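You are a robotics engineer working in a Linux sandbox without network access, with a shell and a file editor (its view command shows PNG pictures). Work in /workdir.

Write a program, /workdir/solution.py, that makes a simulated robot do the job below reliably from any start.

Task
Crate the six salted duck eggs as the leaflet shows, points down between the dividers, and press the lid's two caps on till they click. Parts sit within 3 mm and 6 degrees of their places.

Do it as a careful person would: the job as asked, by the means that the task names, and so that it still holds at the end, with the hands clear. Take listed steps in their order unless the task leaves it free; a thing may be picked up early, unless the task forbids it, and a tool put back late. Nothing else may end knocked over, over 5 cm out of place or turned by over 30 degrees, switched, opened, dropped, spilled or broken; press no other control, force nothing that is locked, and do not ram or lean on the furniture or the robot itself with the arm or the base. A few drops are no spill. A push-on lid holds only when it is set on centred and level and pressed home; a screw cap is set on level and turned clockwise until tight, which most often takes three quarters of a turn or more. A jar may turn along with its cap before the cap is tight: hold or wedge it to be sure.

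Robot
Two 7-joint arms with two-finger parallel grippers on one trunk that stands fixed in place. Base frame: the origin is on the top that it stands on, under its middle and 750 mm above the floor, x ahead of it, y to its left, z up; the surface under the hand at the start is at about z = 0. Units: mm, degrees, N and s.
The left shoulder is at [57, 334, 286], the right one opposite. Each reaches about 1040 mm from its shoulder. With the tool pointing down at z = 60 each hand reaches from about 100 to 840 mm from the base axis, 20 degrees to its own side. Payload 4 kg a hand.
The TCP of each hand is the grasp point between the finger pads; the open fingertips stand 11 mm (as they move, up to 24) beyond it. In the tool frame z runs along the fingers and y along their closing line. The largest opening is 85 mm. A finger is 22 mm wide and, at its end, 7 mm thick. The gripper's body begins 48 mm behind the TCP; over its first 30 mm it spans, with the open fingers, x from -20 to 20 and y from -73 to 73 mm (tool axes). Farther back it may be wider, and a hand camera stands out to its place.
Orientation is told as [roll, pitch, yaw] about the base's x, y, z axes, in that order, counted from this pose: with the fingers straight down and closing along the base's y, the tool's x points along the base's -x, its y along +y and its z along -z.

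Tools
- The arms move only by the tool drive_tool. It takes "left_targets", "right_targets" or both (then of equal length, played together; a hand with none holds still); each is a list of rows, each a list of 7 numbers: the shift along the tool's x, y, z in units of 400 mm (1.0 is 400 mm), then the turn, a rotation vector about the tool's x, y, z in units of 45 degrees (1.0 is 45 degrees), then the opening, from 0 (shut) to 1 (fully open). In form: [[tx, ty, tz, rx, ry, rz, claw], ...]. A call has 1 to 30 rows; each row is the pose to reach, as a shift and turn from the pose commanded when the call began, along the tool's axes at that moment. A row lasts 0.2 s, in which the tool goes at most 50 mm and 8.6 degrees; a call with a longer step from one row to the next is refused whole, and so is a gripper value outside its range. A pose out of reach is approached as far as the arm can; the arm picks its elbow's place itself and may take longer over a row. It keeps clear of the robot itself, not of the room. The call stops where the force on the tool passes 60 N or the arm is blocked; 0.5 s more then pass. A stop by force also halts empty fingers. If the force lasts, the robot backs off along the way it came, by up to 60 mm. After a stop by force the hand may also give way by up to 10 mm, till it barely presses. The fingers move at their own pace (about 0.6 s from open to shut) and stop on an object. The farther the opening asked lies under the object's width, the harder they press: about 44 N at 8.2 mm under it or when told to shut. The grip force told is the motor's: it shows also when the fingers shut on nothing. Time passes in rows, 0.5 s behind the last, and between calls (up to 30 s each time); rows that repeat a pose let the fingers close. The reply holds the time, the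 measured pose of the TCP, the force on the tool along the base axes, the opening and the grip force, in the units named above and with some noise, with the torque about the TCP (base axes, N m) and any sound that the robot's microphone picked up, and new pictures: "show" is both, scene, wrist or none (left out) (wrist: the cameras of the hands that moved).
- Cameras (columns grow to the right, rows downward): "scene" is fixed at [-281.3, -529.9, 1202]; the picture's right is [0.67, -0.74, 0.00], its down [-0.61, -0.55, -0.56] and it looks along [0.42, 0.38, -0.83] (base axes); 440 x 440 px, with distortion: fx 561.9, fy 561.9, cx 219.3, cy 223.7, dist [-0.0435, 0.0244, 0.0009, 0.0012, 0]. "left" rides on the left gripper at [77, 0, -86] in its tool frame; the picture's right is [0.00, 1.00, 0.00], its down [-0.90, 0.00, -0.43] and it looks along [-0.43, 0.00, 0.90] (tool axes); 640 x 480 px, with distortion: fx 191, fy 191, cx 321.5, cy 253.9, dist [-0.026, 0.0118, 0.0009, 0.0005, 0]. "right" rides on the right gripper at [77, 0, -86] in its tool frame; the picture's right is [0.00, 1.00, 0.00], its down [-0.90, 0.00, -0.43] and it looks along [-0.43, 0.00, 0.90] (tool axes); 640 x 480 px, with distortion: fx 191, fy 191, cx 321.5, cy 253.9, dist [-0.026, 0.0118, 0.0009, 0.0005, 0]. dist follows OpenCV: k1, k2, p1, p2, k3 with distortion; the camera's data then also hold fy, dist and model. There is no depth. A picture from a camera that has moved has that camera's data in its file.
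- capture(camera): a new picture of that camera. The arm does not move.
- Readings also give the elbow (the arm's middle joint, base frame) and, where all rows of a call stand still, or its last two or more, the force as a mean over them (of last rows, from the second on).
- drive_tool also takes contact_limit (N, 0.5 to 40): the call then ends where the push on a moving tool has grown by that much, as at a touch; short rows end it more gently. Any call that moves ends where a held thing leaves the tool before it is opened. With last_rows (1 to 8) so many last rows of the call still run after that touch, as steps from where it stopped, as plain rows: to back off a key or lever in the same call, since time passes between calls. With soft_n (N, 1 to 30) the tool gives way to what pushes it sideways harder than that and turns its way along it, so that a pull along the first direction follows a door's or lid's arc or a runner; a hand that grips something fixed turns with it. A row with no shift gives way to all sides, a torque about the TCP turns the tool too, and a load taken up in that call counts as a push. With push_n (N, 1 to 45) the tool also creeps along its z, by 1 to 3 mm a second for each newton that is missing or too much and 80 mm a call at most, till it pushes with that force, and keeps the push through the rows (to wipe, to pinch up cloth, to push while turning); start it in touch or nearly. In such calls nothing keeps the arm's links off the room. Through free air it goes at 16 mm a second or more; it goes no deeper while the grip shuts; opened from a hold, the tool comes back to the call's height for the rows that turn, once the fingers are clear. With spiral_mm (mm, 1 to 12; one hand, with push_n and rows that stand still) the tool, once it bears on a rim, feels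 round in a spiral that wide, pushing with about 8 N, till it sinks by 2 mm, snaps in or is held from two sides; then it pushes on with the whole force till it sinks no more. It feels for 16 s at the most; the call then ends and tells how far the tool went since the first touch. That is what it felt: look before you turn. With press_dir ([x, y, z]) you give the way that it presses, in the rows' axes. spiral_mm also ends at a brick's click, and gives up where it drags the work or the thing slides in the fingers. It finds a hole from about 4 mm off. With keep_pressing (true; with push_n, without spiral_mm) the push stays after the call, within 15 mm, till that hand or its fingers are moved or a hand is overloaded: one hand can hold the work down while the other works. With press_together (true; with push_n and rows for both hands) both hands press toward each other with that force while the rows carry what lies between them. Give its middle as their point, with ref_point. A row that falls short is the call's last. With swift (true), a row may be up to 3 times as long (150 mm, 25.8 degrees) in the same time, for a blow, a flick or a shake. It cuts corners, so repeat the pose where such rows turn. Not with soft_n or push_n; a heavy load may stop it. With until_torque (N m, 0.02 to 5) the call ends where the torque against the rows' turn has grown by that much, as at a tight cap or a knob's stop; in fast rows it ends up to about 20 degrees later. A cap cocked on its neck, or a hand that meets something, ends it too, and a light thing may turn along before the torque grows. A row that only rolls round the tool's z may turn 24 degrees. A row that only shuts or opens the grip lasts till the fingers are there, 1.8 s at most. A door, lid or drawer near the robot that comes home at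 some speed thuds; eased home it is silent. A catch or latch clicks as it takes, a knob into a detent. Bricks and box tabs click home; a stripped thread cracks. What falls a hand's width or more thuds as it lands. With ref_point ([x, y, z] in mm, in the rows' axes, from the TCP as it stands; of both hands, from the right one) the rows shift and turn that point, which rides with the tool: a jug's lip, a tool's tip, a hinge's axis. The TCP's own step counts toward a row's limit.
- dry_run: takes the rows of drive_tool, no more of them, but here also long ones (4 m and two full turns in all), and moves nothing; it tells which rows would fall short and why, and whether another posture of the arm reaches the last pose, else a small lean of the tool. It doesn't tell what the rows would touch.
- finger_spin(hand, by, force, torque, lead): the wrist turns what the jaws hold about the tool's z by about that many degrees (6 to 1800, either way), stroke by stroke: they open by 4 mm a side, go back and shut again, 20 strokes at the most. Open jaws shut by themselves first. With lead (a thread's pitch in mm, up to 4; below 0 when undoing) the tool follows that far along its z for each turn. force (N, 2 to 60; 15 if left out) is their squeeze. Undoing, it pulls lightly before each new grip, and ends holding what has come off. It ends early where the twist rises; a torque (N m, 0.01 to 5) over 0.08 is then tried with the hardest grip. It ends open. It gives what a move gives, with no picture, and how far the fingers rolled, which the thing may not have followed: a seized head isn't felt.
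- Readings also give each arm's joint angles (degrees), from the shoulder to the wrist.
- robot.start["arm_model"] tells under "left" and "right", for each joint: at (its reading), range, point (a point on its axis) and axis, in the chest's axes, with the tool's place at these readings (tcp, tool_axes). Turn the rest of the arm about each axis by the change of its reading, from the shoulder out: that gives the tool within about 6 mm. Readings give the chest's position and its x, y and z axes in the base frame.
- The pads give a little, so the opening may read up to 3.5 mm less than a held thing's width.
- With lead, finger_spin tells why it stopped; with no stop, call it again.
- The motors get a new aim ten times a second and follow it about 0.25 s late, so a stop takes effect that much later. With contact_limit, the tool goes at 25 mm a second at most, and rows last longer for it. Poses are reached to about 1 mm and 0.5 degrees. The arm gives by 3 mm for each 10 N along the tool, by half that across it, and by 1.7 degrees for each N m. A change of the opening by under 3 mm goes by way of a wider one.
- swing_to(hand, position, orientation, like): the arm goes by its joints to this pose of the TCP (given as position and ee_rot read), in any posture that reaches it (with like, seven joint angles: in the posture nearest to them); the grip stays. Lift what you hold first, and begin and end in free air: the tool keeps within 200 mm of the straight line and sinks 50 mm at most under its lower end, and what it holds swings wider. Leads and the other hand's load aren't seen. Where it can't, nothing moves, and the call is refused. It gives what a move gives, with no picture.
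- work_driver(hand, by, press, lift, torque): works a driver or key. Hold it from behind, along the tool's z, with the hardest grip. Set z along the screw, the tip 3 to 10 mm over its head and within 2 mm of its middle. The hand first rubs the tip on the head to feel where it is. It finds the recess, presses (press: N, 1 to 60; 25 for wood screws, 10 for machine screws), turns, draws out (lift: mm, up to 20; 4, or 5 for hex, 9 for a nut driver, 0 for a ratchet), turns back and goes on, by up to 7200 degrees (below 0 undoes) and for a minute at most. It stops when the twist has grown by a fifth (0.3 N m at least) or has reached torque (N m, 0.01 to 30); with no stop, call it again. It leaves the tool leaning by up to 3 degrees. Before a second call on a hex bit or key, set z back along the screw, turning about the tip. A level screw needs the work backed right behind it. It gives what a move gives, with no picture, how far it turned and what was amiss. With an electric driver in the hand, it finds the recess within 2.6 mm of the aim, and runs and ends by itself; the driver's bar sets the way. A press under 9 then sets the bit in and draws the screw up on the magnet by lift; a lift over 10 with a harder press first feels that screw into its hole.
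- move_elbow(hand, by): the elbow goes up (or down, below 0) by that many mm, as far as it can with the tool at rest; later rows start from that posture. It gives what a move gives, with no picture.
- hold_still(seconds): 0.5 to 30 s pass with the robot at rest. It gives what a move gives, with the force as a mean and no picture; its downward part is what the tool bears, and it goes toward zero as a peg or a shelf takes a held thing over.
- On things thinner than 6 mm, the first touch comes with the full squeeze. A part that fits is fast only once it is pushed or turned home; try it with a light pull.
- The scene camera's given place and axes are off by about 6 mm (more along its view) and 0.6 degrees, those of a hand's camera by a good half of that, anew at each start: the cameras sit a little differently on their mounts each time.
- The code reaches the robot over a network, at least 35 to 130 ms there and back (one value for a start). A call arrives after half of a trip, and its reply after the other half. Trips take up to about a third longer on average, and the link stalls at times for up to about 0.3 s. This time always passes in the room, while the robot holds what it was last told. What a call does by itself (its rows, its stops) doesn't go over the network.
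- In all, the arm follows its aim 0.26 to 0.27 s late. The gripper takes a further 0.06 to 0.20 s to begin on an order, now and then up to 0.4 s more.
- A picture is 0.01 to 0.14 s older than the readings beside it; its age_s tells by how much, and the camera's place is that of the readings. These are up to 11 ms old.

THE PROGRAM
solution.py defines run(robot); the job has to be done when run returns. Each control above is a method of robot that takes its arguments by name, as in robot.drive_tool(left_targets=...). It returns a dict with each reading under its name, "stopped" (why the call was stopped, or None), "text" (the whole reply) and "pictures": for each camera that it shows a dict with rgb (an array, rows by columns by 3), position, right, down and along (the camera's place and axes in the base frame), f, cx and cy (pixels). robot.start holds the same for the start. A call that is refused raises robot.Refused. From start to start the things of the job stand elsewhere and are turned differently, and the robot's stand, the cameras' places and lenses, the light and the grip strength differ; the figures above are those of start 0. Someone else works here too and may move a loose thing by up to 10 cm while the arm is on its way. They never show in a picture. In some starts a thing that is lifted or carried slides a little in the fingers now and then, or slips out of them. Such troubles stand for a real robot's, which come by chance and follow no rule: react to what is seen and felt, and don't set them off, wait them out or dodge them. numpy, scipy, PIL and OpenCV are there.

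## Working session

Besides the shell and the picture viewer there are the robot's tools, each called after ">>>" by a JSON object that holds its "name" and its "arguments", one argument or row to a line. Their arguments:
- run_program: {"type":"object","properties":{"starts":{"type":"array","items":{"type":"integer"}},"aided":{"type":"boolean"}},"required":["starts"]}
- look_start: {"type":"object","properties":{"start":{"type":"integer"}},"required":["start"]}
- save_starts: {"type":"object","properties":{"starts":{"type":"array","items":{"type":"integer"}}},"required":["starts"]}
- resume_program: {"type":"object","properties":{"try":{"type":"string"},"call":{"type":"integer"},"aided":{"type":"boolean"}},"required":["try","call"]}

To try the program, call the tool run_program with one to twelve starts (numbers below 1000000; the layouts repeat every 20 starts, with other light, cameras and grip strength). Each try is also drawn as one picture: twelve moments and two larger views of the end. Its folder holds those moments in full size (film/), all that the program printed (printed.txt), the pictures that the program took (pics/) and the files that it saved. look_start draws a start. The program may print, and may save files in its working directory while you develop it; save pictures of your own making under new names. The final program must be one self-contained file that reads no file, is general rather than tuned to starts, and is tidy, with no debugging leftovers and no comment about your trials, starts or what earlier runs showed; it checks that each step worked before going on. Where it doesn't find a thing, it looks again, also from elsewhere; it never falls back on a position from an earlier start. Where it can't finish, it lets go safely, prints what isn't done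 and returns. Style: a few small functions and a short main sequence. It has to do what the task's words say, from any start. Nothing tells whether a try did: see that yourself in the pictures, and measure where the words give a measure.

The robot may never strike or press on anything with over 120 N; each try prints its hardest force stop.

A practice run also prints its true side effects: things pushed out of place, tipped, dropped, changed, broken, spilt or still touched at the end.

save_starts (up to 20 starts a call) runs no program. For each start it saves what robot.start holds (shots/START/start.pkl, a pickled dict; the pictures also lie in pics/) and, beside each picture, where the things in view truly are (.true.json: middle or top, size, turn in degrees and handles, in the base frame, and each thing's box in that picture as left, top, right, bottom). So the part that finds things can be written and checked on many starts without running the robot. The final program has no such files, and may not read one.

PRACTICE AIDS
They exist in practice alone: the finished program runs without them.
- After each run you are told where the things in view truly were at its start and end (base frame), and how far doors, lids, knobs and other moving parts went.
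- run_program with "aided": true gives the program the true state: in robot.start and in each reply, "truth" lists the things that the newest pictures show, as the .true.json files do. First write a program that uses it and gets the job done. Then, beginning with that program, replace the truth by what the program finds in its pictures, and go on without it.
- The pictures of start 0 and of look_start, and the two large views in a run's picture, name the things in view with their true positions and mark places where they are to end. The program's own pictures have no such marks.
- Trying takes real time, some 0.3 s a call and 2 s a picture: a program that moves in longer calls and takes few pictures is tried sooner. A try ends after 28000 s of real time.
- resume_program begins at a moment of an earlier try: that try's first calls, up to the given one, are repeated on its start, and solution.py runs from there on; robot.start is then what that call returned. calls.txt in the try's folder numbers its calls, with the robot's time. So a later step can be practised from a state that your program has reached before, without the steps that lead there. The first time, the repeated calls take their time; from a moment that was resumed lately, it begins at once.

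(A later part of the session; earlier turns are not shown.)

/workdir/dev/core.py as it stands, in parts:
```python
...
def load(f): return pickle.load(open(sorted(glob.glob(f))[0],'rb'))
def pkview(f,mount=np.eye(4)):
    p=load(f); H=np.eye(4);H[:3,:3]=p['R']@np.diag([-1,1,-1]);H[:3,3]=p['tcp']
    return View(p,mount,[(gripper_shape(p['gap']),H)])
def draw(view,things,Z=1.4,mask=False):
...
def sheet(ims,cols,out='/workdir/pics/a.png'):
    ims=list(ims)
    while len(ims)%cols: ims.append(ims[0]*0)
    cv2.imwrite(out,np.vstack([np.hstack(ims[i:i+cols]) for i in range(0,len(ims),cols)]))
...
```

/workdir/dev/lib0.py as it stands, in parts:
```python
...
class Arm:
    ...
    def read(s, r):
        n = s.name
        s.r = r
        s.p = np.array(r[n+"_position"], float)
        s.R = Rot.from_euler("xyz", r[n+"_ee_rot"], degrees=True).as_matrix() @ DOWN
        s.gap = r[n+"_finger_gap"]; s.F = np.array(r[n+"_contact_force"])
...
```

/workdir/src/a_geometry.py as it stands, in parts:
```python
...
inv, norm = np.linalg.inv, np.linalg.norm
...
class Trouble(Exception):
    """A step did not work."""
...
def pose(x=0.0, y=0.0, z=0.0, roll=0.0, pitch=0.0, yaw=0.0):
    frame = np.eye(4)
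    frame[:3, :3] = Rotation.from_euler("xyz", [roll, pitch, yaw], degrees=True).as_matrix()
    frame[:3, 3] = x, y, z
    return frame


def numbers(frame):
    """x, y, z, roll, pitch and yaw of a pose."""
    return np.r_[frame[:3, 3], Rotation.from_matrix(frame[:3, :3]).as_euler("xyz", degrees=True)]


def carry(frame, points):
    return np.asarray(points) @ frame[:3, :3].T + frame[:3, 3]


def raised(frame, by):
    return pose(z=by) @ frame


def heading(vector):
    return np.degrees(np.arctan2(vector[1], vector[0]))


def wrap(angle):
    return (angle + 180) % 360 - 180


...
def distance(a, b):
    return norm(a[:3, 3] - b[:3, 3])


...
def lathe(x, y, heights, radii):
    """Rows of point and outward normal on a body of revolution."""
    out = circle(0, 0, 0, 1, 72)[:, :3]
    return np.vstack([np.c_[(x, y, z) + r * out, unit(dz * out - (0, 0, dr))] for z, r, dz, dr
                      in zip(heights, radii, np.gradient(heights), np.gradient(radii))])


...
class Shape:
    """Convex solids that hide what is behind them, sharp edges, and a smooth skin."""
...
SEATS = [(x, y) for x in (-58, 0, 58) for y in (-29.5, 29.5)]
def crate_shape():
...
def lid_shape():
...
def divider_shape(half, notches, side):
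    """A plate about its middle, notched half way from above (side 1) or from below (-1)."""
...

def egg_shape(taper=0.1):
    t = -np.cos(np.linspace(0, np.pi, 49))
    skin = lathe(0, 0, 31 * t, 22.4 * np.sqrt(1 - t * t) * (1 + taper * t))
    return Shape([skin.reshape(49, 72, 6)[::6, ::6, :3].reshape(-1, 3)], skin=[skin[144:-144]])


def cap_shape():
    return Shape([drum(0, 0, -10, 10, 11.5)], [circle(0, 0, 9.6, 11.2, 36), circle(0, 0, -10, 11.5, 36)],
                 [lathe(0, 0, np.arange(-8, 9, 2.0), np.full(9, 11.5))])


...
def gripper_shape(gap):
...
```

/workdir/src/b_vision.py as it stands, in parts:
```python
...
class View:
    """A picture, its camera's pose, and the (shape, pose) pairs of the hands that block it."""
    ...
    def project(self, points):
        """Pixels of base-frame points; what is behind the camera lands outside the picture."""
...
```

```bash
cd /workdir; cat > dev/t3.py <<'E'
exec(open('/workdir/dev/core.py').read())
fs=['runs/003_start0/v12*','runs/004_start0/v14*','runs/006_start0/v00*','runs/004_start0/v18*','runs/004_start0/v00*','runs/005_start0/v20*']
sheet([draw(pkview(f),[],Z=1,mask=True) for f in fs],3)
E
python3 dev/t3.py
```

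```text
(no output)
```

View /workdir/pics/a.png

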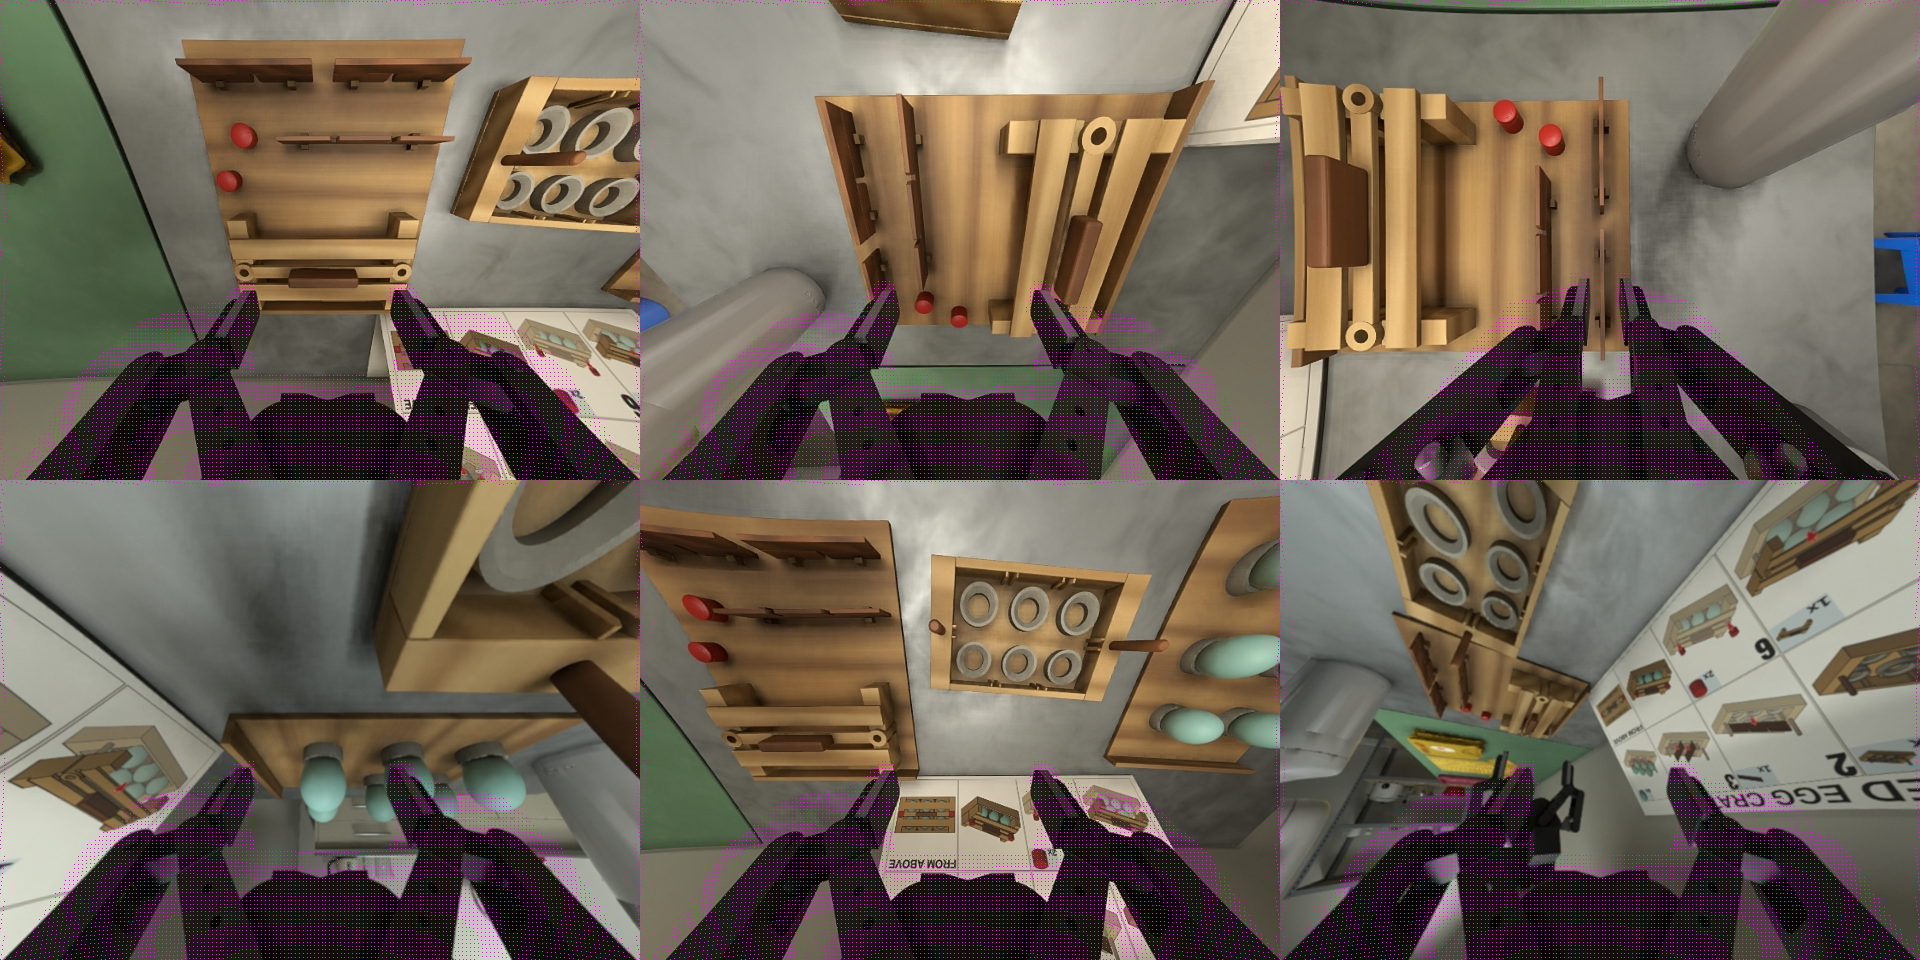

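```bash
cd /workdir; python3 - <<'E'
import re
s=open('src/a_geometry.py').read()
old=s[s.index('def egg_shape'):s.index('def cap_shape')]
new='''def egg_shape():
    """An egg about its middle, point down."""
    t = -np.cos(np.linspace(0, np.pi, 49))
    skin = lathe(0, 0, 31 * t, 22.2 * np.sqrt(1 - t * t) * (1 + 0.17 * t))
    return Shape([skin.reshape(49, 72, 6)[::6, ::6, :3].reshape(-1, 3)], skin=[skin[144:-144]])


'''
open('src/a_geometry.py','w').write(s.replace(old,new))
import numpy as np
for z in (-15,-10,-5,0,5,10,15,20,25,28,30):
    t=(z+2.7)/33.7; u=z/31
    print(z, round(22.05*np.sqrt(1-t*t)*(1+.21*t),2), [round(a*np.sqrt(1-u*u)*(1+k*u),2) for a,k in ((22.2,.17),(22.35,.12),(22.4,.1))])
E
cat > src/c_hand.py <<'E'

# ---------------------------------------------------------------- moving

TOOL = np.diag([-1.0, 1, -1, 1])
WRIST = np.array([0, 0, 309])


def between(a, b, share, turn_share=None):
    """The pose that lies that share of the way from a to b."""
    turn = Rotation.from_matrix(b[:3, :3] @ a[:3, :3].T).as_rotvec()
    frame = a + share * (b - a)
    frame[:3, :3] = Rotation.from_rotvec(turn * (turn_share or share)).as_matrix() @ a[:3, :3]
    return frame


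def turn_between(a, b):
    return np.degrees(Rotation.from_matrix(b[:3, :3] @ a[:3, :3].T).magnitude())


class Hand:
    """One arm. Its frame lies at the TCP: z up the wrist, y along the closing line, the camera at -x."""

    def __init__(self, robot, name, side):
        self.robot, self.name, self.side, self.other = robot, name, side, None
        self.shoulder, self.mount = np.array([60, 330 * side, 286]), np.eye(4)
        self.read(robot.start)
        self.aim, self.opening = self.frame, 85

    def read(self, reply):
        self.reply, self.gap = reply, reply[self.name + "_finger_gap"]
        self.frame = pose(*reply[self.name + "_position"], *reply[self.name + "_ee_rot"])

    def move(self, *stops, step=40, **options):
        """Go through these poses in straight lines; tells whether the last one was reached."""
        path = []
        for a, b in zip((self.aim, *stops), stops):
            count = 1 + int(max(distance(a, b) / step, turn_between(a, b) / 8))
            path += [between(a, b, (k + 1) / count) for k in range(count)]
        for leg in (path[k:k + 30] for k in range(0, len(path), 30)):
            rows = [np.r_[s[:3, 3] / 400, Rotation.from_matrix(s[:3, :3]).as_rotvec(degrees=True) / 45,
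                          self.opening / 85].tolist() for s in TOOL @ inv(self.aim) @ leg @ TOOL]
            self.read(self.robot.drive_tool(**{self.name + "_targets": rows}, **options))
            straight = turn_between(leg[-1], self.frame) < 1.5
            there = straight and distance(leg[-1], self.frame) < 5 and not self.reply["stopped"]
            self.aim = between(leg[-1], self.frame, 0.5 if there else 1, 0.2 if straight else 1)
            if not there:
                return False
        return True

    def grip(self, opening):
        self.opening = np.clip(opening, 0, 85)
        self.move(self.aim, self.aim)

    def posture(self, frame):
        """The wrist's range and bearing from the shoulder, then the tool's height, roll, pitch and twist."""
        arm, (z, roll, pitch, yaw) = carry(frame, WRIST) - self.shoulder, numbers(frame)[2:]
        return np.array([norm(arm[:2]), heading(arm), z, roll, pitch, wrap(yaw - heading(arm) - 180)])

    def posed(self, reach, bearing, z, roll, pitch, twist):
        frame = pose(0, 0, z, roll, pitch, twist + bearing + 180)
        frame[:2, 3] = (self.shoulder + carry(pose(yaw=bearing), (reach, 0, 0)) - carry(frame, WRIST))[:2]
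        return frame

    def strain(self, frame):
        """0 for an easy pose, over 1 for one that the arm cannot take."""
        reach, twist = norm(carry(frame, WRIST) - self.shoulder), self.posture(frame)[5]
        return max(0, (300 - reach) / 35, (reach - 660) / 50, (abs(twist) - 110) / 55)

    def travel(self, target, height=0):
        """Up, round the shoulder at that height or more, and down to target."""
        start, end = self.posture(self.aim), self.posture(target)
        start[2], end[2] = max(start[2], height), max(end[2], height)
        count = 2 + int(max(abs(end - start)[[1, 3, 4, 5]]) / 20)
        if not self.move(*(self.posed(*p) for p in np.linspace(start, end, count)), target):
            raise Trouble(f"the {self.name} hand was stopped on its way")

    def watch(self, place):
        """Stand aside with the camera on that place."""
        self.travel(pose(*place[:2, 3], 160, yaw=65 * self.side) @ pose(200, roll=30 * self.side, yaw=90 * self.side), 160)

    def get_ready(self):
        """Take the elbow-up posture, from which the whole table is within the joints' ranges."""
        place, side = [330, 330 * self.side, 210], self.side
        self.move(pose(*place))
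        self.robot.move_elbow(hand=self.name, by=200)
        self.read(self.robot.swing_to(hand=self.name, position=place, orientation=[0, 0, 90 * side],
                                      like=[0, 0, 0, 120, 0, 60, -90 * side]))
        self.aim = pose(*place, yaw=90 * side)
        if distance(self.aim, self.frame) > 5 or turn_between(self.aim, self.frame) > 2:
            self.aim = self.frame
            raise Trouble(f"the {self.name} arm did not reach its working posture")

    def look(self):
        picture = self.robot.capture(camera=self.name)["pictures"][self.name]
        return View(picture, self.mount, [(gripper_shape(hand.gap), hand.frame) for hand in (self, self.other)])
E
cat > dev/hooks.py <<'E'

# ================= dev hooks
import pickle, os
np.set_printoptions(precision=1, suppress=True, linewidth=200)
class Spy:
    def __init__(s, robot):
        s.r, s.start, s.Refused, s.n = robot, robot.start, robot.Refused, 0
        s.truth = robot.start.get("truth"); s.f = open("log.txt", "w"); s.known = set(); s.note(robot.start, quiet=True)
    def note(s, r, quiet=False):
        for t in r.get("truth") or []:
            key = (t["name"], tuple(t["centre"]), t["tilt"], t["yaw"] if "egg" != t["name"][-3:] and "cap" not in t["name"] else 0)
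            if key not in s.known:
                s.known.add(key); s.log("      TRUE", *key)
        if r.get("truth"): s.truth = r["truth"]
    def log(s, *a): print(*a, file=s.f, flush=True)
    def __getattr__(s, name):
        def call(**kw):
            try: r = getattr(s.r, name)(**kw)
            except s.r.Refused as e:
                s.log("REFUSED", name, e); raise
            s.n += 1
            h = kw.get("hand") or kw.get("camera") or ("left" if "left_targets" in kw else "right")
            if name in ("capture", "dry_run"): s.log(s.n, name, h); s.note(r); return r
            extra = [l for l in r["text"].split("\n") if l and not l.startswith(("left_", "right_", "chest", "t:")) and "joints allow" not in l]
            extra = [e.replace("the force on the tool changed by as much as was asked; the commanded pose now lies on the row's line, as far along as the tool got", "TOUCH") for e in extra]
            s.log(s.n, name[:5], h[0], r["t"], {k: (len(v) if k.endswith("targets") else v) for k, v in kw.items() if k not in ("hand", "position", "orientation", "like") and not k.endswith("targets")} or "",
                  r[h + "_position"], r[h + "_ee_rot"], "F", r[h + "_contact_force"], "g", r[h + "_finger_gap"], r[h + "_finger_force"], "j", [int(a) for a in r[h + "_joint angles"]], *extra)
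            s.note(r)
            return r
        return call
SPY = []
def log(*a): SPY[0].log("   ", *a)
_look = Hand.look
def look(self):
    v = _look(self)
    p = dict(v.picture); p["rgb"] = cv2.imencode(".png", p["rgb"])[1]
    pickle.dump(dict(picture=p, mount=self.mount, hands=[(h.gap, h.frame) for h in (self, self.other)], truth=SPY[0].truth), open(f"v{SPY[0].n:03d}_{self.name}.pkl", "wb"))
    return v
Hand.look = look
_fit = fit
def fit(views, shape, frame, spread, *a, **k):
    out = _fit(views, shape, frame, spread, *a, **k)
    log("fit", len(views), np.ptp(shape.corners, axis=0).round().astype(int), numbers(out[0]), "d", numbers(inv(frame) @ out[0]), "score %.2f" % out[1])
    return out
_run = run
def run(robot):
    SPY.append(Spy(robot))
    _run(SPY[0])
E
cat > dev/x1.py <<'E'

CRATE, LID, EGG, CAP = crate_shape(), lid_shape(), egg_shape(), cap_shape()
LONG, SHORT = divider_shape(85, (-29, 29), 1), divider_shape(56, (0,), -1)
def true(name):
    out = []
    for t in SPY[0].start["truth"]:
        if t["name"] == name:
            x, y, z = t["centre"]
            if name in ("egg crate", "slatted lid"): z = t["foot_top_z"][0]
            out.append(pose(x, y, z, yaw=t["yaw"] + (90 if name == "short divider" else 0)))
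    return out
def calibrate(hand, crate):
    views = []
    bearing = heading(crate[:3, 3] - hand.shoulder)
    for twist in (-90, 0, 90):
        hand.travel(pose(*crate[:2, 3], 145, yaw=bearing + 180 + twist * hand.side) @ pose(30), 145)
        views.append(hand.look())
    crate, score, hand.mount = fit(views, CRATE, crate, (3, 3, 0, 0, 0, 1.5), camera_spread=(3, 3, 3, .4, .4, .4))
    log("mount", numbers(hand.mount))
    hand.watch(crate)
    return crate
def transfer(hand, shape, part, crate, seats, grips, width, squeeze, hover, opening):
    best = min(((max(hand.strain(part @ g), hand.strain(crate @ s @ g)) + c, i, j) for i, (g, c) in enumerate(grips) for j, s in enumerate(seats)))
    grip, seat = grips[best[1]][0], seats[best[2]]
    log("grip", best, numbers(grip))
    hand.other.watch(crate @ seat)
    hand.opening = 85
    hand.travel(raised(part @ grip, 70) @ pose(0, 0, 0), 150)
    part, score, _ = fit([hand.look()], shape, part, (2, 2, 0, 0, 0, 1))
    hand.opening = opening
    hand.move(raised(part @ grip, 30))
    part, score, _ = fit([hand.look()], shape, part, (2, 2, 0, 0, 0, 1))
    hand.move(part @ grip, step=5, contact_limit=4)
    hand.grip(width - squeeze)
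    held = inv(hand.frame) @ part
    log("held", numbers(held))
    hand.move(raised(hand.aim, 30), step=10)
    hand.travel(raised(crate @ seat, hover + 8) @ inv(held), 150 if shape is not LID else 190)
    views = [hand.look(), hand.other.look()]
    crate, score, _ = fit(views, CRATE, crate, (2, 2, 0, 0, 0, 1), [(shape, hand.frame @ held)])
    part, score, _ = fit(views, shape, hand.frame @ held, (3, .5, 3, .5, 3, .5), pivot=hand.frame)
    held = inv(hand.frame) @ part
    log("held", numbers(held))
    hand.move(raised(crate @ seat, hover + 3) @ inv(held))
    hand.move(raised(crate @ seat, hover) @ inv(held))
    log("error", numbers(inv(crate @ seat) @ hand.frame @ held))
    hand.move(raised(hand.aim, -hover - 3), step=3, contact_limit=5)
    log("error", numbers(inv(crate @ seat) @ hand.frame @ held))
    views = [hand.look(), hand.other.look()]
    if shape is CAP:
        hand.move(hand.aim, hand.aim, hand.aim, hand.aim, push_n=20)
        log("error", numbers(inv(crate @ seat) @ hand.frame @ held))
    hand.grip(width + 5)
    hand.move(raised(hand.aim, 70), step=20)
    views = [hand.look(), hand.other.look()]
    part, score, _ = fit(views, shape, crate @ seat, (1, 1, 2, 2, 2, 1), [(CRATE, crate)])
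    return crate
def run(robot):
    left, right = Hand(robot, "left", 1), Hand(robot, "right", -1)
    left.other, right.other = right, left
    left.get_ready(); right.get_ready()
    crate = true("egg crate")[0]
    for hand in (left, right): crate = calibrate(hand, crate)
    def flat(off, tipz): return [(pose(yaw=y) @ pose(off, 0, tipz + 11 * np.sin(np.radians(l)), pitch=l) @ pose(z=24), l / 40) for y in (0, 180) for l in range(0, 45, 5)]
    flips = [pose(), pose(yaw=180)]
    crate = transfer(right, LONG, true("long divider")[0], crate, [pose(z=28) @ f for f in flips], flat(0, 1), 4, 8, 36, 25)
    for p, x in zip(true("short divider"), (29, -29)):
        crate = transfer(right, SHORT, p, crate, [pose(x, z=28, yaw=90) @ f for f in flips], flat(22, 1), 4, 8, 42, 25)
    for p, (x, y) in zip(true("salted duck egg"), SEATS):
        grips = [(pose(yaw=a) @ pose(z=4, pitch=l) @ pose(z=15), l / 20) for a in range(0, 360, 30) for l in range(0, 45, 5)]
        grips = [min(grips, key=lambda g: left.strain(p @ g[0]) + g[1] + abs(left.posture(p @ g[0])[5]) / 1000)]
        seats = [pose(x, y, 40, yaw=a - numbers(grips[0][0])[5]) for a in (45, 135, 225, 315) if abs(x) < 1] or [pose(x, y, 40, yaw=a - numbers(grips[0][0])[5]) for a in (0, 180)]
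        crate = transfer(left, EGG, p, crate, seats, grips, 45, 4, 42, 65)
    crate = transfer(right, LID, true("slatted lid")[0], crate, [pose(z=41) @ f for f in flips], flat(0, 48), 14, 14, 65, 45)
    for p, x in zip(true("post cap"), (98, -98)):
        grips = [(pose(yaw=a) @ pose(z=2, pitch=l) @ pose(z=16), l / 20) for a in range(0, 360, 30) for l in range(0, 45, 5)]
        crate = transfer(right, CAP, p, crate, [pose(x, 0, 97, yaw=a) for a in range(0, 360, 30)], grips, 23, 10, 18, 40)
    right.watch(crate)
E
cat >> dev/core.py <<'E'
def view(run,n):
    d=load(f'/workdir/runs/{run:03d}_*/v{n:03d}_*.pkl'); p=dict(d['picture']); p['rgb']=cv2.imdecode(p['rgb'],1)
    v=View(p,d['mount'],[(gripper_shape(g),H) for g,H in d['hands']]); v.truth=d['truth']; v.hand=d['hands'][0][1]; return v
E
cat src/a_geometry.py src/b_vision.py src/c_hand.py dev/x1.py dev/hooks.py > solution.py; python3 -c "import solution"
```

```text
-15 18.96 [np.float64(17.83), np.float64(18.42), np.float64(18.65)]
-10 20.55 [np.float64(19.86), np.float64(20.34), np.float64(20.52)]
-5 21.68 [np.float64(21.31), np.float64(21.63), np.float64(21.75)]
0 22.35 [np.float64(22.2), np.float64(22.35), np.float64(22.4)]
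5 22.5 [np.float64(22.51), np.float64(22.48), np.float64(22.46)]
10 22.04 [np.float64(22.17), np.float64(21.97), np.float64(21.89)]
15 20.83 [np.float64(21.03), np.float64(20.7), np.float64(20.55)]
20 18.6 [np.float64(18.82), np.float64(18.4), np.float64(18.22)]
25 14.73 [np.float64(14.93), np.float64(14.49), np.float64(14.31)]
28 10.83 [np.float64(10.99), np.float64(10.63), np.float64(10.48)]
30 6.42 [np.float64(6.51), np.float64(6.28), np.float64(6.19)]
```

>>> {"name": "run_program", "arguments": {
  "starts": [0],
  "aided": true
}}

```text
start 0: the program crashed; ended at 28 s after 9 calls; force stops 0; side effects: none; picture: runs/007_start0/film.png
truly, at the start (base frame, mm): egg crate middle [281.0, 41.0, 51.0], turned -94.0 degrees; salted duck egg middle [225.0, 384.0, 40.0], turned -94.0 degrees; salted duck egg middle [219.0, 284.0, 40.0], turned -94.0 degrees; salted duck egg middle [310.0, 378.0, 40.0], turned -94.0 degrees; salted duck egg middle [303.0, 279.0, 40.0], turned -94.0 degrees; salted duck egg middle [395.0, 373.0, 40.0], turned -94.0 degrees; salted duck egg middle [388.0, 273.0, 40.0], turned -94.0 degrees; long divider middle [255.0, -205.0, 29.0], turned -90.0 degrees; short divider middle [200.0, -179.0, 29.0], turned 0.0 degrees; short divider middle [200.0, -311.0, 29.0], turned 0.0 degrees; slatted lid middle [400.0, -245.0, 43.0], turned -90.0 degrees; post cap middle [250.0, -330.0, 18.0], turned -90.0 degrees; post cap middle [295.0, -355.0, 18.0], turned -90.0 degrees; egg crate leaflet middle [596.0, 59.0, 133.0], turned -90.0 degrees; egg board middle [322.0, 328.0, 15.0], turned -94.0 degrees; crate parts board middle [330.0, -245.0, 15.0], turned -90.0 degrees
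truly, at the end (base frame, mm): egg crate middle [281.0, 41.0, 51.0], turned -94.0 degrees; salted duck egg middle [225.0, 384.0, 40.0], turned -94.0 degrees; salted duck egg middle [219.0, 284.0, 40.0], turned -94.0 degrees; salted duck egg middle [310.0, 378.0, 40.0], turned -94.0 degrees; salted duck egg middle [303.0, 279.0, 40.0], turned -94.0 degrees; salted duck egg middle [395.0, 373.0, 40.0], turned -94.0 degrees; salted duck egg middle [388.0, 273.0, 40.0], turned -94.0 degrees; long divider middle [255.0, -205.0, 29.0], turned -90.0 degrees; short divider middle [200.0, -179.0, 29.0], turned 0.0 degrees; short divider middle [200.0, -311.0, 29.0], turned 0.0 degrees; slatted lid middle [400.0, -245.0, 43.0], turned -90.0 degrees; post cap middle [250.0, -330.0, 18.0], turned -90.0 degrees; post cap middle [295.0, -355.0, 18.0], turned -90.0 degrees; crate parts board middle [330.0, -245.0, 15.0], turned -90.0 degrees; egg board middle [322.0, 328.0, 15.0], turned -94.0 degrees; egg crate leaflet middle [596.0, 59.0, 133.0], turned -90.0 degrees
Traceback (most recent call last):
  File "solution.py", line 549, in run
    _run(SPY[0])
    ~~~~^^^^^^^^
  File "solution.py", line 486, in run
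    for hand in (left, right): crate = calibrate(hand, crate)
                                       ~~~~~~~~~^^^^^^^^^^^^^
  File "solution.py", line 439, in calibrate
    hand.travel(pose(*crate[:2, 3], 145, yaw=bearing + 180 + twist * hand.side) @ pose(30), 145)
    ~~~~~~~~~~~^^^^^^^^^^^^^^^^^^^^^^^^^^^^^^^^^^^^^^^^^^^^^^^^^^^^^^^^^^^^^^^^^^^^^^^^^^^^^^^^^
  File "solution.py", line 403, in travel
    raise Trouble(f"the {self.name} hand was stopped on its way")
<run_path>.Trouble: the left hand was stopped on its way
```

```bash
cd /workdir; grep -v TRUE runs/007_start0/log.txt; python3 -c "
import pickle
s=pickle.load(open('shots/0/start.pkl','rb'))
for h in ('left','right'):
    m=s['arm_model'][h]; print(h,m)
"
```

```text
1 drive l 1.6  [328.2, 329.6, 210.7] [0.0, -0.3, 0.1] F [0.0, 0.4, -0.1] g 85.3 0.0 j [-70, 26, -92, 122, 30, 61, 142]
2 move_ l 3.3 {'by': 200} [328.5, 329.4, 210.8] [0.0, 0.0, 0.1] F [0.7, 0.2, 0.8] g 85.3 0.1 j [-66, 10, -73, 122, 12, 54, 165] left hand out of reach, approached as far as the arm can: row 1
3 swing l 11.5  [330.0, 330.1, 210.2] [0.1, -0.1, 89.9] F [-0.1, 0.2, -1.0] g 85.3 0.0 j [103, -25, 82, 125, 29, 61, 53]
4 drive r 13.4  [329.4, -329.3, 211.0] [0.1, -0.3, -0.1] F [0.5, -0.9, 0.5] g 85.1 0.0 j [114, -49, 68, 125, 45, 80, 115]
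5 move_ r 16.1 {'by': 200} [329.8, -329.0, 210.9] [0.0, 0.0, -0.1] F [0.3, -0.1, -0.2] g 85.1 0.0 j [98, -10, 91, 125, 12, 54, 165] right hand out of reach, approached as far as the arm can: row 1
6 swing r 21.3  [330.3, -330.6, 209.8] [-0.1, 0.1, -89.8] F [0.2, -0.1, -0.1] g 85.1 0.1 j [5, 2, 5, 124, 0, 53, 91]
7 drive l 24.2  [306.3, 58.7, 143.9] [-0.1, -0.1, 37.3] F [-0.3, -0.4, 0.7] g 85.3 0.1 j [175, -46, 98, 117, 52, 65, 42]
8 capture left
9 drive l 27.5  [283.9, 61.6, 146.9] [-0.1, 0.5, 85.8] F [0.2, -0.5, 0.2] g 85.3 0.1 j [175, -45, 96, 120, 51, 64, -9] left hand out of reach, approached as far as the arm can: row 10 (row 10: joint 1 at its end (1 is at the shoulder); short by 5.0 mm and 6.0 degrees)
left {'at': [-33.35, 36.24, -72.16, 92.0, 35.16, 77.85, 136.65], 'range': [[-175.0, 175.0], [-126.0, 126.0], [-175.0, 175.0], [2.0, 145.0], [-175.0, 175.0], [-117.0, 117.0], [-175.0, 175.0]], 'point': [[60.0, 330.0, -128.3], [57.0, 334.5, 0.0], [157.4, 408.2, 169.7], [258.3, 472.2, 343.0], [403.7, 328.2, 302.9], [479.0, 257.1, 280.8], [479.1, 256.9, 113.3]], 'axis': [[0.0, 0.0, -1.0], [-0.5497, 0.8354, 0.0], [0.4939, 0.325, 0.8065], [0.4729, 0.678, -0.5628], [0.712, -0.6703, -0.2092], [0.6855, 0.7281, 0.0004], [0.0012, -0.0006, -1.0]], 'slides': [False, False, False, False, False, False, False], 'tcp': [479.3, 256.8, -28.7], 'tool_axes': [[-1.0, -0.0013, -0.0012], [-0.0013, 1.0, -0.0006], [0.0012, -0.0006, -1.0]]}
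right {'at': [149.06, -46.03, 86.65, 80.58, 46.67, 98.86, 125.42], 'range': [[-175.0, 175.0], [-126.0, 126.0], [-175.0, 175.0], [2.0, 145.0], [-175.0, 175.0], [-117.0, 117.0], [-175.0, 175.0]], 'point': [[60.0, -330.0, -128.3], [62.8, -325.4, 0.0], [195.9, -397.8, 146.1], [321.8, -473.7, 296.8], [437.2, -304.0, 333.7], [497.8, -218.7, 350.1], [497.8, -218.4, 182.7]], 'axis': [[0.0, 0.0, 1.0], [-0.5142, -0.8577, 0.0], [-0.6172, 0.3701, -0.6943], [-0.6245, 0.3063, 0.7184], [-0.5731, -0.8046, -0.1551], [-0.8145, 0.5802, -0.0002], [-0.0009, -0.0008, 1.0]], 'slides': [False, False, False, False, False, False, False], 'tcp': [497.9, -218.3, 40.6], 'tool_axes': [[-1.0, 0.0008, -0.0009], [0.0008, 1.0, 0.0008], [0.0009, 0.0008, -1.0]]}
```

```bash
cd /workdir; python3 - <<'E'
s=open('src/c_hand.py').read()
s=s.replace("like=[0, 0, 0, 120, 0, 60, -90 * side]","like=[0, 10, 0, 120, 0, 55, 90]").replace("[330, 330 * self.side, 210]","[360, 330 * self.side, 200]")
open('src/c_hand.py','w').write(s)
s=open('src/a_geometry.py').read()
s=s.replace("22.2 * np.sqrt(1 - t * t) * (1 + 0.17 * t)","22.35 * np.sqrt(1 - t * t) * (1 + 0.14 * t)")
open('src/a_geometry.py','w').write(s)
E
cat src/a_geometry.py src/b_vision.py src/c_hand.py dev/x1.py dev/hooks.py > solution.py
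```

```text
(no output)
```

>>> {"name": "run_program", "arguments": {
  "starts": [0],
  "aided": true
}}

```text
start 0: the program crashed; ended at 129 s after 73 calls; force stops 0; side effects: none; picture: runs/008_start0/film.png
truly, at the start (base frame, mm): egg crate middle [281.0, 41.0, 51.0], turned -94.0 degrees; salted duck egg middle [225.0, 384.0, 40.0], turned -94.0 degrees; salted duck egg middle [219.0, 284.0, 40.0], turned -94.0 degrees; salted duck egg middle [310.0, 378.0, 40.0], turned -94.0 degrees; salted duck egg middle [303.0, 279.0, 40.0], turned -94.0 degrees; salted duck egg middle [395.0, 373.0, 40.0], turned -94.0 degrees; salted duck egg middle [388.0, 273.0, 40.0], turned -94.0 degrees; long divider middle [255.0, -205.0, 29.0], turned -90.0 degrees; short divider middle [200.0, -179.0, 29.0], turned 0.0 degrees; short divider middle [200.0, -311.0, 29.0], turned 0.0 degrees; slatted lid middle [400.0, -245.0, 43.0], turned -90.0 degrees; post cap middle [250.0, -330.0, 18.0], turned -90.0 degrees; post cap middle [295.0, -355.0, 18.0], turned -90.0 degrees; egg crate leaflet middle [596.0, 59.0, 133.0], turned -90.0 degrees; egg board middle [322.0, 328.0, 15.0], turned -94.0 degrees; crate parts board middle [330.0, -245.0, 15.0], turned -90.0 degrees
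truly, at the end (base frame, mm): egg crate middle [282.0, 41.0, 51.0], turned -94.0 degrees; salted duck egg middle [225.0, 384.0, 40.0], turned -94.0 degrees; salted duck egg middle [219.0, 284.0, 40.0], turned -94.0 degrees; salted duck egg middle [310.0, 378.0, 40.0], turned -94.0 degrees; salted duck egg middle [303.0, 279.0, 40.0], turned -94.0 degrees; salted duck egg middle [395.0, 373.0, 40.0], turned -94.0 degrees; salted duck egg middle [388.0, 273.0, 40.0], turned -94.0 degrees; long divider middle [282.0, 42.0, 45.0], turned 86.0 degrees; short divider middle [280.0, 12.0, 48.0], turned -94.0 degrees; short divider middle [200.0, -307.0, 29.0], turned 0.0 degrees; slatted lid middle [400.0, -245.0, 43.0], turned -90.0 degrees; post cap middle [250.0, -330.0, 18.0], turned -90.0 degrees; post cap middle [295.0, -355.0, 18.0], turned -90.0 degrees; crate parts board middle [330.0, -245.0, 15.0], turned -90.0 degrees; egg board middle [322.0, 328.0, 15.0], turned -94.0 degrees; egg crate leaflet middle [596.0, 59.0, 133.0], turned -90.0 degrees
Traceback (most recent call last):
  File "solution.py", line 549, in run
    _run(SPY[0])
    ~~~~^^^^^^^^
  File "solution.py", line 491, in run
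    crate = transfer(right, SHORT, p, crate, [pose(x, z=28, yaw=90) @ f for f in flips], flat(22, 1), 4, 8, 42, 25)
  File "solution.py", line 461, in transfer
    hand.travel(raised(crate @ seat, hover + 8) @ inv(held), 150 if shape is not LID else 190)
    ~~~~~~~~~~~^^^^^^^^^^^^^^^^^^^^^^^^^^^^^^^^^^^^^^^^^^^^^^^^^^^^^^^^^^^^^^^^^^^^^^^^^^^^^^^
  File "solution.py", line 403, in travel
    raise Trouble(f"the {self.name} hand was stopped on its way")
<run_path>.Trouble: the right hand was stopped on its way
```

```bash
cd /workdir; tail -n +16 runs/008_start0/log.txt | cut -c1-230 | head -120
```

```text
      TRUE crate parts board (330.0, -245.0, 15.0) 0 -90.0
1 drive l 1.4  [358.4, 330.0, 199.7] [0.0, -0.3, 0.1] F [0.2, 0.6, -0.1] g 85.3 0.0 j [-61, 29, -84, 119, 33, 61, 140]
2 move_ l 3.8 {'by': 200} [358.6, 329.9, 199.7] [0.0, 0.0, 0.1] F [0.7, 0.2, 0.8] g 85.3 0.1 j [-35, 10, -40, 120, 8, 52, 170] left hand out of reach, approached as far as the arm can: row 1
3 swing l 8.6  [360.3, 330.3, 200.0] [0.0, 0.0, 89.8] F [-0.1, 0.2, -1.0] g 85.3 0.0 j [-3, 7, -3, 120, 0, 51, 89]
4 drive r 10.4  [360.2, -329.3, 201.2] [0.1, -0.2, 0.0] F [0.3, -0.4, 0.3] g 85.1 0.2 j [118, -50, 74, 122, 49, 80, 117]
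5 move_ r 13.6 {'by': 200} [360.3, -329.2, 200.8] [0.0, -0.1, 0.0] F [0.5, 0.5, 0.1] g 85.1 0.1 j [132, -9, 131, 122, 8, 52, 173] right hand out of reach, approached as far as the arm can: row 1
6 swing r 20.4  [360.1, -329.7, 200.2] [0.2, 0.1, -89.9] F [0.1, 0.0, -0.1] g 85.1 0.0 j [0, 7, 0, 121, 0, 51, 90]
7 drive l 23.1  [306.0, 58.5, 143.9] [-0.2, -0.1, 37.3] F [-0.1, -0.1, 0.3] g 85.3 0.1 j [29, 22, -23, 114, 12, 44, 82]
8 capture left
9 drive l 27.2  [262.2, 64.9, 145.4] [0.1, 0.0, 127.5] F [-0.3, 0.8, -0.3] g 85.3 0.0 j [50, 17, -2, 120, 0, 42, 0]
10 capture left
11 drive l 31.3  [256.5, 22.7, 145.6] [0.1, 0.0, -142.4] F [-0.1, -1.1, 0.1] g 85.3 0.0 j [71, 20, 18, 116, -9, 44, -85]
12 capture left
    fit 3 [220 130 101] [281.3  40.4   0.    0.    0.  -94.6] d [ 0.6  0.3  0.   0.   0.  -0.6] score 0.91
    mount [ 0.8 -0.6  1.6  0.   0.2  0.1]
13 drive l 35.4  [365.5, 223.2, 160.3] [29.8, 0.1, 155.3] F [0.4, 0.1, -0.2] g 85.3 0.2 j [-5, 23, 0, 116, -29, 59, 50]
14 drive r 38.6  [305.5, 24.7, 145.4] [-0.2, -0.1, -31.1] F [0.5, 1.0, 0.6] g 85.1 0.1 j [39, 29, -22, 102, 14, 50, 80]
15 capture right
16 drive r 42.6  [266.2, 14.3, 144.7] [0.0, 0.0, -121.0] F [-0.1, 0.2, 0.1] g 85.1 0.1 j [58, 24, 0, 109, 0, 46, 0]
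17 capture right
18 drive r 46.7  [257.4, 55.3, 145.7] [-0.1, 0.1, 149.2] F [0.5, 0.7, 0.1] g 85.1 0.0 j [78, 28, 23, 103, -13, 50, -80]
19 capture right
    fit 3 [220 130 101] [281.2  40.2   0.    0.    0.  -94.4] d [ 0.2 -0.   0.   0.   0.   0.2] score 0.93
    mount [-1.7 -2.1 -0.2  0.1 -0.   0. ]
20 drive r 50.5  [365.3, -139.7, 160.7] [-30.2, 0.0, -154.8] F [-0.2, 0.0, 0.1] g 85.1 0.0 j [2, 24, -6, 115, -32, 54, 39]
    grip (np.float64(0.871037410353757), 12, 1) [ -6.2   0.   27.    0.   15.  180. ]
21 drive l 51.7  [365.9, 221.4, 160.3] [29.8, 0.0, 154.7] F [0.1, -0.6, 0.0] g 85.3 0.0 j [-5, 24, 0, 116, -29, 59, 49]
22 drive r 55.9  [255.5, -199.9, 124.1] [-0.1, 15.0, 90.2] F [-0.1, 0.5, 0.5] g 85.1 0.0 j [99, 30, 72, 133, -21, 46, -101]
23 capture right
    fit 1 [170   4  38] [ 254.7 -205.5   29.     0.     0.   -89.9] d [ 0.5 -0.3 -0.   0.   0.   0.1] score 0.62
24 drive r 57.3  [255.5, -199.5, 84.3] [0.1, 15.4, 90.0] F [0.3, -0.2, -0.5] g 25.2 0.1 j [92, 35, 63, 135, -29, 40, -96]
25 capture right
    fit 1 [170   4  38] [ 254.9 -205.7   29.     0.     0.   -89.9] d [ 0.2  0.2  0.   0.   0.  -0. ] score 0.62
26 drive r 59.2 {'contact_limit': 4} [254.2, -198.7, 56.1] [0.0, 14.8, 90.0] F [0.8, 0.5, -0.1] g 25.2 0.1 j [87, 38, 56, 137, -35, 34, -92]
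27 drive r 60.6  [254.3, -198.7, 56.1] [0.0, 14.7, 90.0] F [-0.2, -0.5, 1.1] g 3.8 40.0 j [87, 38, 56, 137, -35, 34, -92]
      TRUE long divider (254.0, -205.0, 29.0) 0 -90.0
    held [   0.1   -0.6  -28.     0.    14.7 -179.9]
28 drive r 61.9  [254.1, -199.1, 86.6] [0.0, 14.7, 90.0] F [0.2, 0.3, -0.4] g 3.8 39.5 j [92, 34, 64, 135, -29, 39, -96]
      TRUE long divider (254.0, -205.0, 59.0) 0 -90.0
29 drive r 68.5  [281.3, 32.4, 124.6] [0.0, 14.8, -94.6] F [-0.2, -0.6, 0.7] g 3.8 39.9 j [50, 23, -2, 119, -15, 25, 46]
      TRUE long divider (282.0, 39.0, 97.0) 0 85.0
30 drive r 69.3  [282.0, 33.2, 99.5] [0.0, 14.7, -94.6] F [-0.2, -1.1, 0.2] g 3.8 39.3 j [49, 26, -4, 120, -16, 21, 47]
      TRUE long divider (282.0, 39.0, 72.0) 0 85.0
31 capture right
32 capture left
    fit 2 [220 130 101] [281.2  40.2   0.    0.    0.  -94.5] d [-0.   0.   0.   0.   0.  -0.1] score 0.83
    fit 2 [170   4  38] [282.3  38.8  73.5   0.    0.6  85.4] d [-1.4 -0.4  1.1  0.   0.6 -0.1] score 0.53
    held [   1.2   -0.2  -26.6    0.    15.3 -180. ]
33 drive r 70.4  [280.4, 34.8, 92.7] [0.0, 15.4, -94.6] F [0.9, -0.6, 0.5] g 3.8 39.7 j [48, 27, -5, 121, -17, 18, 48]
      TRUE long divider (281.0, 41.0, 66.0) 1 85.0
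34 drive r 71.2  [280.7, 34.5, 90.4] [0.0, 15.4, -94.6] F [0.3, 0.2, -0.6] g 3.8 40.1 j [48, 27, -5, 121, -17, 18, 48]
      TRUE long divider (281.0, 41.0, 63.0) 1 85.0
    error [ 0.2  0.2 36.4  0.  -0.1 -0.1]
35 drive r 72.7 {'contact_limit': 5} [281.0, 35.2, 84.6] [0.1, 15.4, -94.6] F [-0.1, -0.3, -0.6] g 3.8 39.3 j [48, 28, -6, 121, -17, 17, 48] stopped in row 4 (right hand): TOUCH
      TRUE long divider (282.0, 42.0, 58.0) 2 85.0
    error [ 0.9 -0.1 30.6 -0.1 -0.1 -0.1]
36 capture right
37 capture left
38 drive r 73.8  [280.9, 35.3, 84.7] [0.1, 15.4, -94.6] F [0.6, 0.6, -0.4] g 9.8 0.0 j [48, 28, -6, 121, -17, 17, 48]
      TRUE long divider (282.0, 43.0, 45.0) 10 85.0
39 drive r 75.2  [282.1, 34.9, 155.4] [0.2, 15.4, -94.5] F [-0.2, 0.6, 0.4] g 9.8 0.0 j [50, 19, -2, 117, -14, 30, 43]
40 capture right
41 capture left
    fit 2 [170   4  38] [281.3  42.3  32.7   0.4   0.7  85.4] d [ 2.1  0.1  4.7  0.4  0.7 -0.1] score 0.45
    grip (np.float64(0.9547696295333713), 2, 0) [26.2  0.  26.5  0.  10.   0. ]
42 drive l 76.6  [363.3, 192.8, 160.6] [29.8, 0.0, 154.7] F [0.1, -0.3, 0.4] g 85.3 0.0 j [-1, 23, -1, 116, -31, 57, 46]
43 drive r 83.8  [207.5, -151.8, 151.5] [-0.1, 10.1, 96.0] F [-0.1, -1.7, 0.5] g 85.1 0.0 j [113, 17, 67, 132, -10, 48, -122]
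44 drive r 84.8  [199.5, -153.1, 127.0] [-0.1, 10.3, 90.3] F [0.4, -0.8, -0.2] g 85.1 0.1 j [109, 21, 64, 134, -17, 44, -121]
45 capture right
    fit 1 [112   4  38] [ 199.5 -179.6   29.     0.     0.    90.2] d [-0.6  0.5  0.   0.   0.   0.2] score 0.79
46 drive r 86.4  [200.5, -153.2, 86.1] [0.3, 10.0, 90.4] F [0.1, -0.3, 0.0] g 24.5 0.0 j [99, 27, 54, 137, -26, 36, -112]
47 capture right
    fit 1 [112   4  38] [ 199.8 -179.2   29.     0.     0.    89.9] d [ 0.4 -0.4  0.   0.   0.  -0.3] score 0.79
48 drive r 88.5 {'contact_limit': 4} [199.6, -153.9, 54.6] [0.2, 10.2, 90.0] F [0.0, 0.9, -0.4] g 24.5 0.0 j [92, 32, 46, 139, -34, 30, -107]
49 drive r 89.9  [199.7, -153.9, 54.5] [0.2, 10.2, 90.0] F [0.6, 0.1, 0.0] g 3.9 39.8 j [92, 32, 46, 139, -34, 30, -107]
    held [-20.4  -0.2 -29.6  -0.2 -10.2  -0. ]
50 drive r 91.2  [199.6, -153.4, 85.5] [0.3, 10.2, 90.0] F [0.0, -1.1, -0.3] g 3.9 39.8 j [99, 27, 54, 137, -26, 36, -113]
      TRUE short divider (200.0, -179.0, 60.0) 0 0.0
51 drive r 98.0  [304.7, 28.9, 150.1] [0.2, 10.4, -93.3] F [0.3, 0.2, -0.1] g 3.9 39.7 j [51, 22, 0, 111, -9, 37, 42]
      TRUE short divider (306.0, 54.0, 120.0) 6 177.0
52 drive r 101.8  [304.1, 10.0, 102.1] [0.3, 10.2, -4.4] F [0.2, -0.1, 0.0] g 3.9 39.7 j [33, 35, -21, 102, 5, 49, 120]
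      TRUE short divider (280.0, 12.0, 72.0) 6 -94.0
53 capture right
54 capture left
      TRUE short divider (280.0, 12.0, 72.0) 6 -95.0
    fit 2 [220 130 101] [281.2  40.3   0.    0.    0.  -94.4] d [-0.1 -0.1  0.   0.   0.   0.1] score 0.77
    fit 2 [112   4  38] [279.3  11.6  72.1   0.3  -6.4  -4.4] d [ 0.5 -0.2 -4.5  0.2 -6.4  0.2] score 0.53
    held [-19.1  -0.5 -33.9  -0.  -16.6   0.1]
55 drive r 102.9  [306.2, 9.9, 99.9] [-0.1, 16.6, -4.4] F [0.0, 1.5, -1.6] g 3.9 40.4 j [29, 39, -23, 98, 2, 54, 124]
      TRUE short divider (278.0, 12.0, 73.0) 0 -94.0
56 drive r 103.8  [307.2, 9.2, 97.4] [0.0, 16.6, -4.4] F [0.6, -0.5, -0.6] g 3.9 39.9 j [29, 40, -23, 98, 2, 54, 124]
      TRUE short divider (279.0, 11.0, 70.0) 0 -94.0
    error [ 0.3 -0.5 42.4 -0.   0.   0.1]
57 drive r 106.5 {'contact_limit': 5} [307.5, 10.1, 75.3] [0.0, 16.6, -4.4] F [0.5, 0.2, 0.0] g 3.9 39.9 j [29, 42, -23, 99, 3, 51, 124] stopped in row 10 (right hand): TOUCH
      TRUE egg crate (282.0, 41.0, 51.0) 0 -94.0
      TRUE long divider (282.0, 43.0, 45.0) 10 86.0
      TRUE short divider (280.0, 12.0, 48.0) 0 -94.0
    error [ 0.6  0.5 20.3 -0.   0.   0.1]
58 capture right
59 capture left
60 drive r 107.6  [307.6, 10.2, 75.5] [0.0, 16.6, -4.4] F [0.3, 1.0, -0.6] g 9.9 0.2 j [29, 42, -23, 99, 3, 51, 124]
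      TRUE long divider (282.0, 42.0, 45.0) 10 86.0
      TRUE short divider (280.0, 12.0, 48.0) 2 -94.0
61 drive r 109.0  [308.5, 8.5, 145.5] [0.1, 16.5, -4.4] F [0.4, 0.0, -0.5] g 9.9 0.0 j [27, 35, -25, 95, 1, 61, 124]
62 capture right
63 capture left
    fit 2 [112   4  38] [279.2  10.8  25.2  -0.3   1.7  -4.2] d [ 0.3 -0.6 -2.8 -0.3  1.7  0.2] score 0.47
    grip (np.float64(1.6763945269233107), 7, 0) [35.8  0.  27.   0.  35.   0. ]
64 drive l 110.6  [368.0, 249.9, 160.4] [29.8, 0.0, 154.7] F [-0.6, -1.0, 0.5] g 85.3 0.0 j [-8, 24, 0, 115, -28, 61, 52]
65 drive r 117.3  [400.3, -78.8, 150.3] [0.0, 29.4, 172.4] F [0.1, -0.3, -0.6] g 85.1 0.0 j [102, 35, 68, 125, -27, 21, -28]
66 drive r 121.3  [200.4, -275.9, 126.9] [-0.1, 35.1, 89.7] F [-0.6, -0.1, 0.7] g 85.1 0.1 j [110, 45, 79, 138, -17, 52, -104]
67 capture right
    fit 1 [112   4  38] [ 199.8 -311.6   29.     0.     0.    90.4] d [-0.6  0.2  0.   0.   0.   0.4] score 0.78
68 drive r 123.0  [198.4, -276.0, 86.5] [0.0, 35.3, 90.2] F [-0.2, -0.1, -0.8] g 25.4 0.1 j [105, 50, 70, 140, -25, 45, -102]
69 capture right
    fit 1 [112   4  38] [ 200.  -311.8   29.     0.     0.    90.3] d [-0.2 -0.2 -0.   0.   0.  -0. ] score 0.74
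70 drive r 125.1 {'contact_limit': 4} [200.3, -275.9, 56.5] [0.0, 35.3, 90.2] F [-1.0, -0.1, -0.1] g 25.4 0.0 j [101, 53, 63, 141, -31, 40, -99]
71 drive r 126.4  [200.1, -275.7, 56.0] [0.0, 35.3, 90.2] F [0.1, -0.4, -1.1] g 3.6 40.2 j [101, 54, 63, 141, -31, 40, -99]
    held [-13.9   0.3 -42.9  -0.1 -35.3   0.1]
72 drive r 127.8  [200.3, -276.1, 86.1] [0.0, 34.9, 90.2] F [-0.5, 0.0, 0.0] g 0.0 33.1 j [105, 49, 70, 140, -25, 45, -101]
```

```bash
cd /workdir; tail -n 4 runs/008_start0/log.txt | cut -c1-400; cat >> dev/core.py <<'E'
CRATE, LID, EGG, CAP = crate_shape(), lid_shape(), egg_shape(), cap_shape()
LONG, SHORT = divider_shape(85, (-29, 29), 1), divider_shape(56, (0,), -1)
def crop(view,things,centre,half=(110,80),Z=4):
    im=draw(view,things,Z=Z); c=view.project(np.array(centre,float))
    x0=int(np.clip(c[0]-half[0],0,640-2*half[0])); y0=int(np.clip(c[1]-half[1],0,480-2*half[1]))
    return im[int(y0*Z):int(y0*Z)+int(2*half[1]*Z),int(x0*Z):int(x0*Z)+int(2*half[0]*Z)]
E
cat > dev/t3.py <<'E'
exec(open('/workdir/dev/core.py').read())
sheet([draw(view(8,n),[],Z=1) for n in (23,25,31,32,53,54)],3)
E
python3 dev/t3.py
```

```text
    held [-13.9   0.3 -42.9  -0.1 -35.3   0.1]
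72 drive r 127.8  [200.3, -276.1, 86.1] [0.0, 34.9, 90.2] F [-0.5, 0.0, 0.0] g 0.0 33.1 j [105, 49, 70, 140, -25, 45, -101]
      TRUE short divider (200.0, -307.0, 29.0) 0 0.0
73 drive r 128.6  [200.2, -276.4, 86.4] [0.0, 35.1, 90.2] F [0.3, -0.7, 0.2] g 0.0 33.1 j [105, 50, 70, 140, -25, 45, -101] stopped in row 1 (right hand): the held thing left the tool; the commanded pose is now the measured one
```

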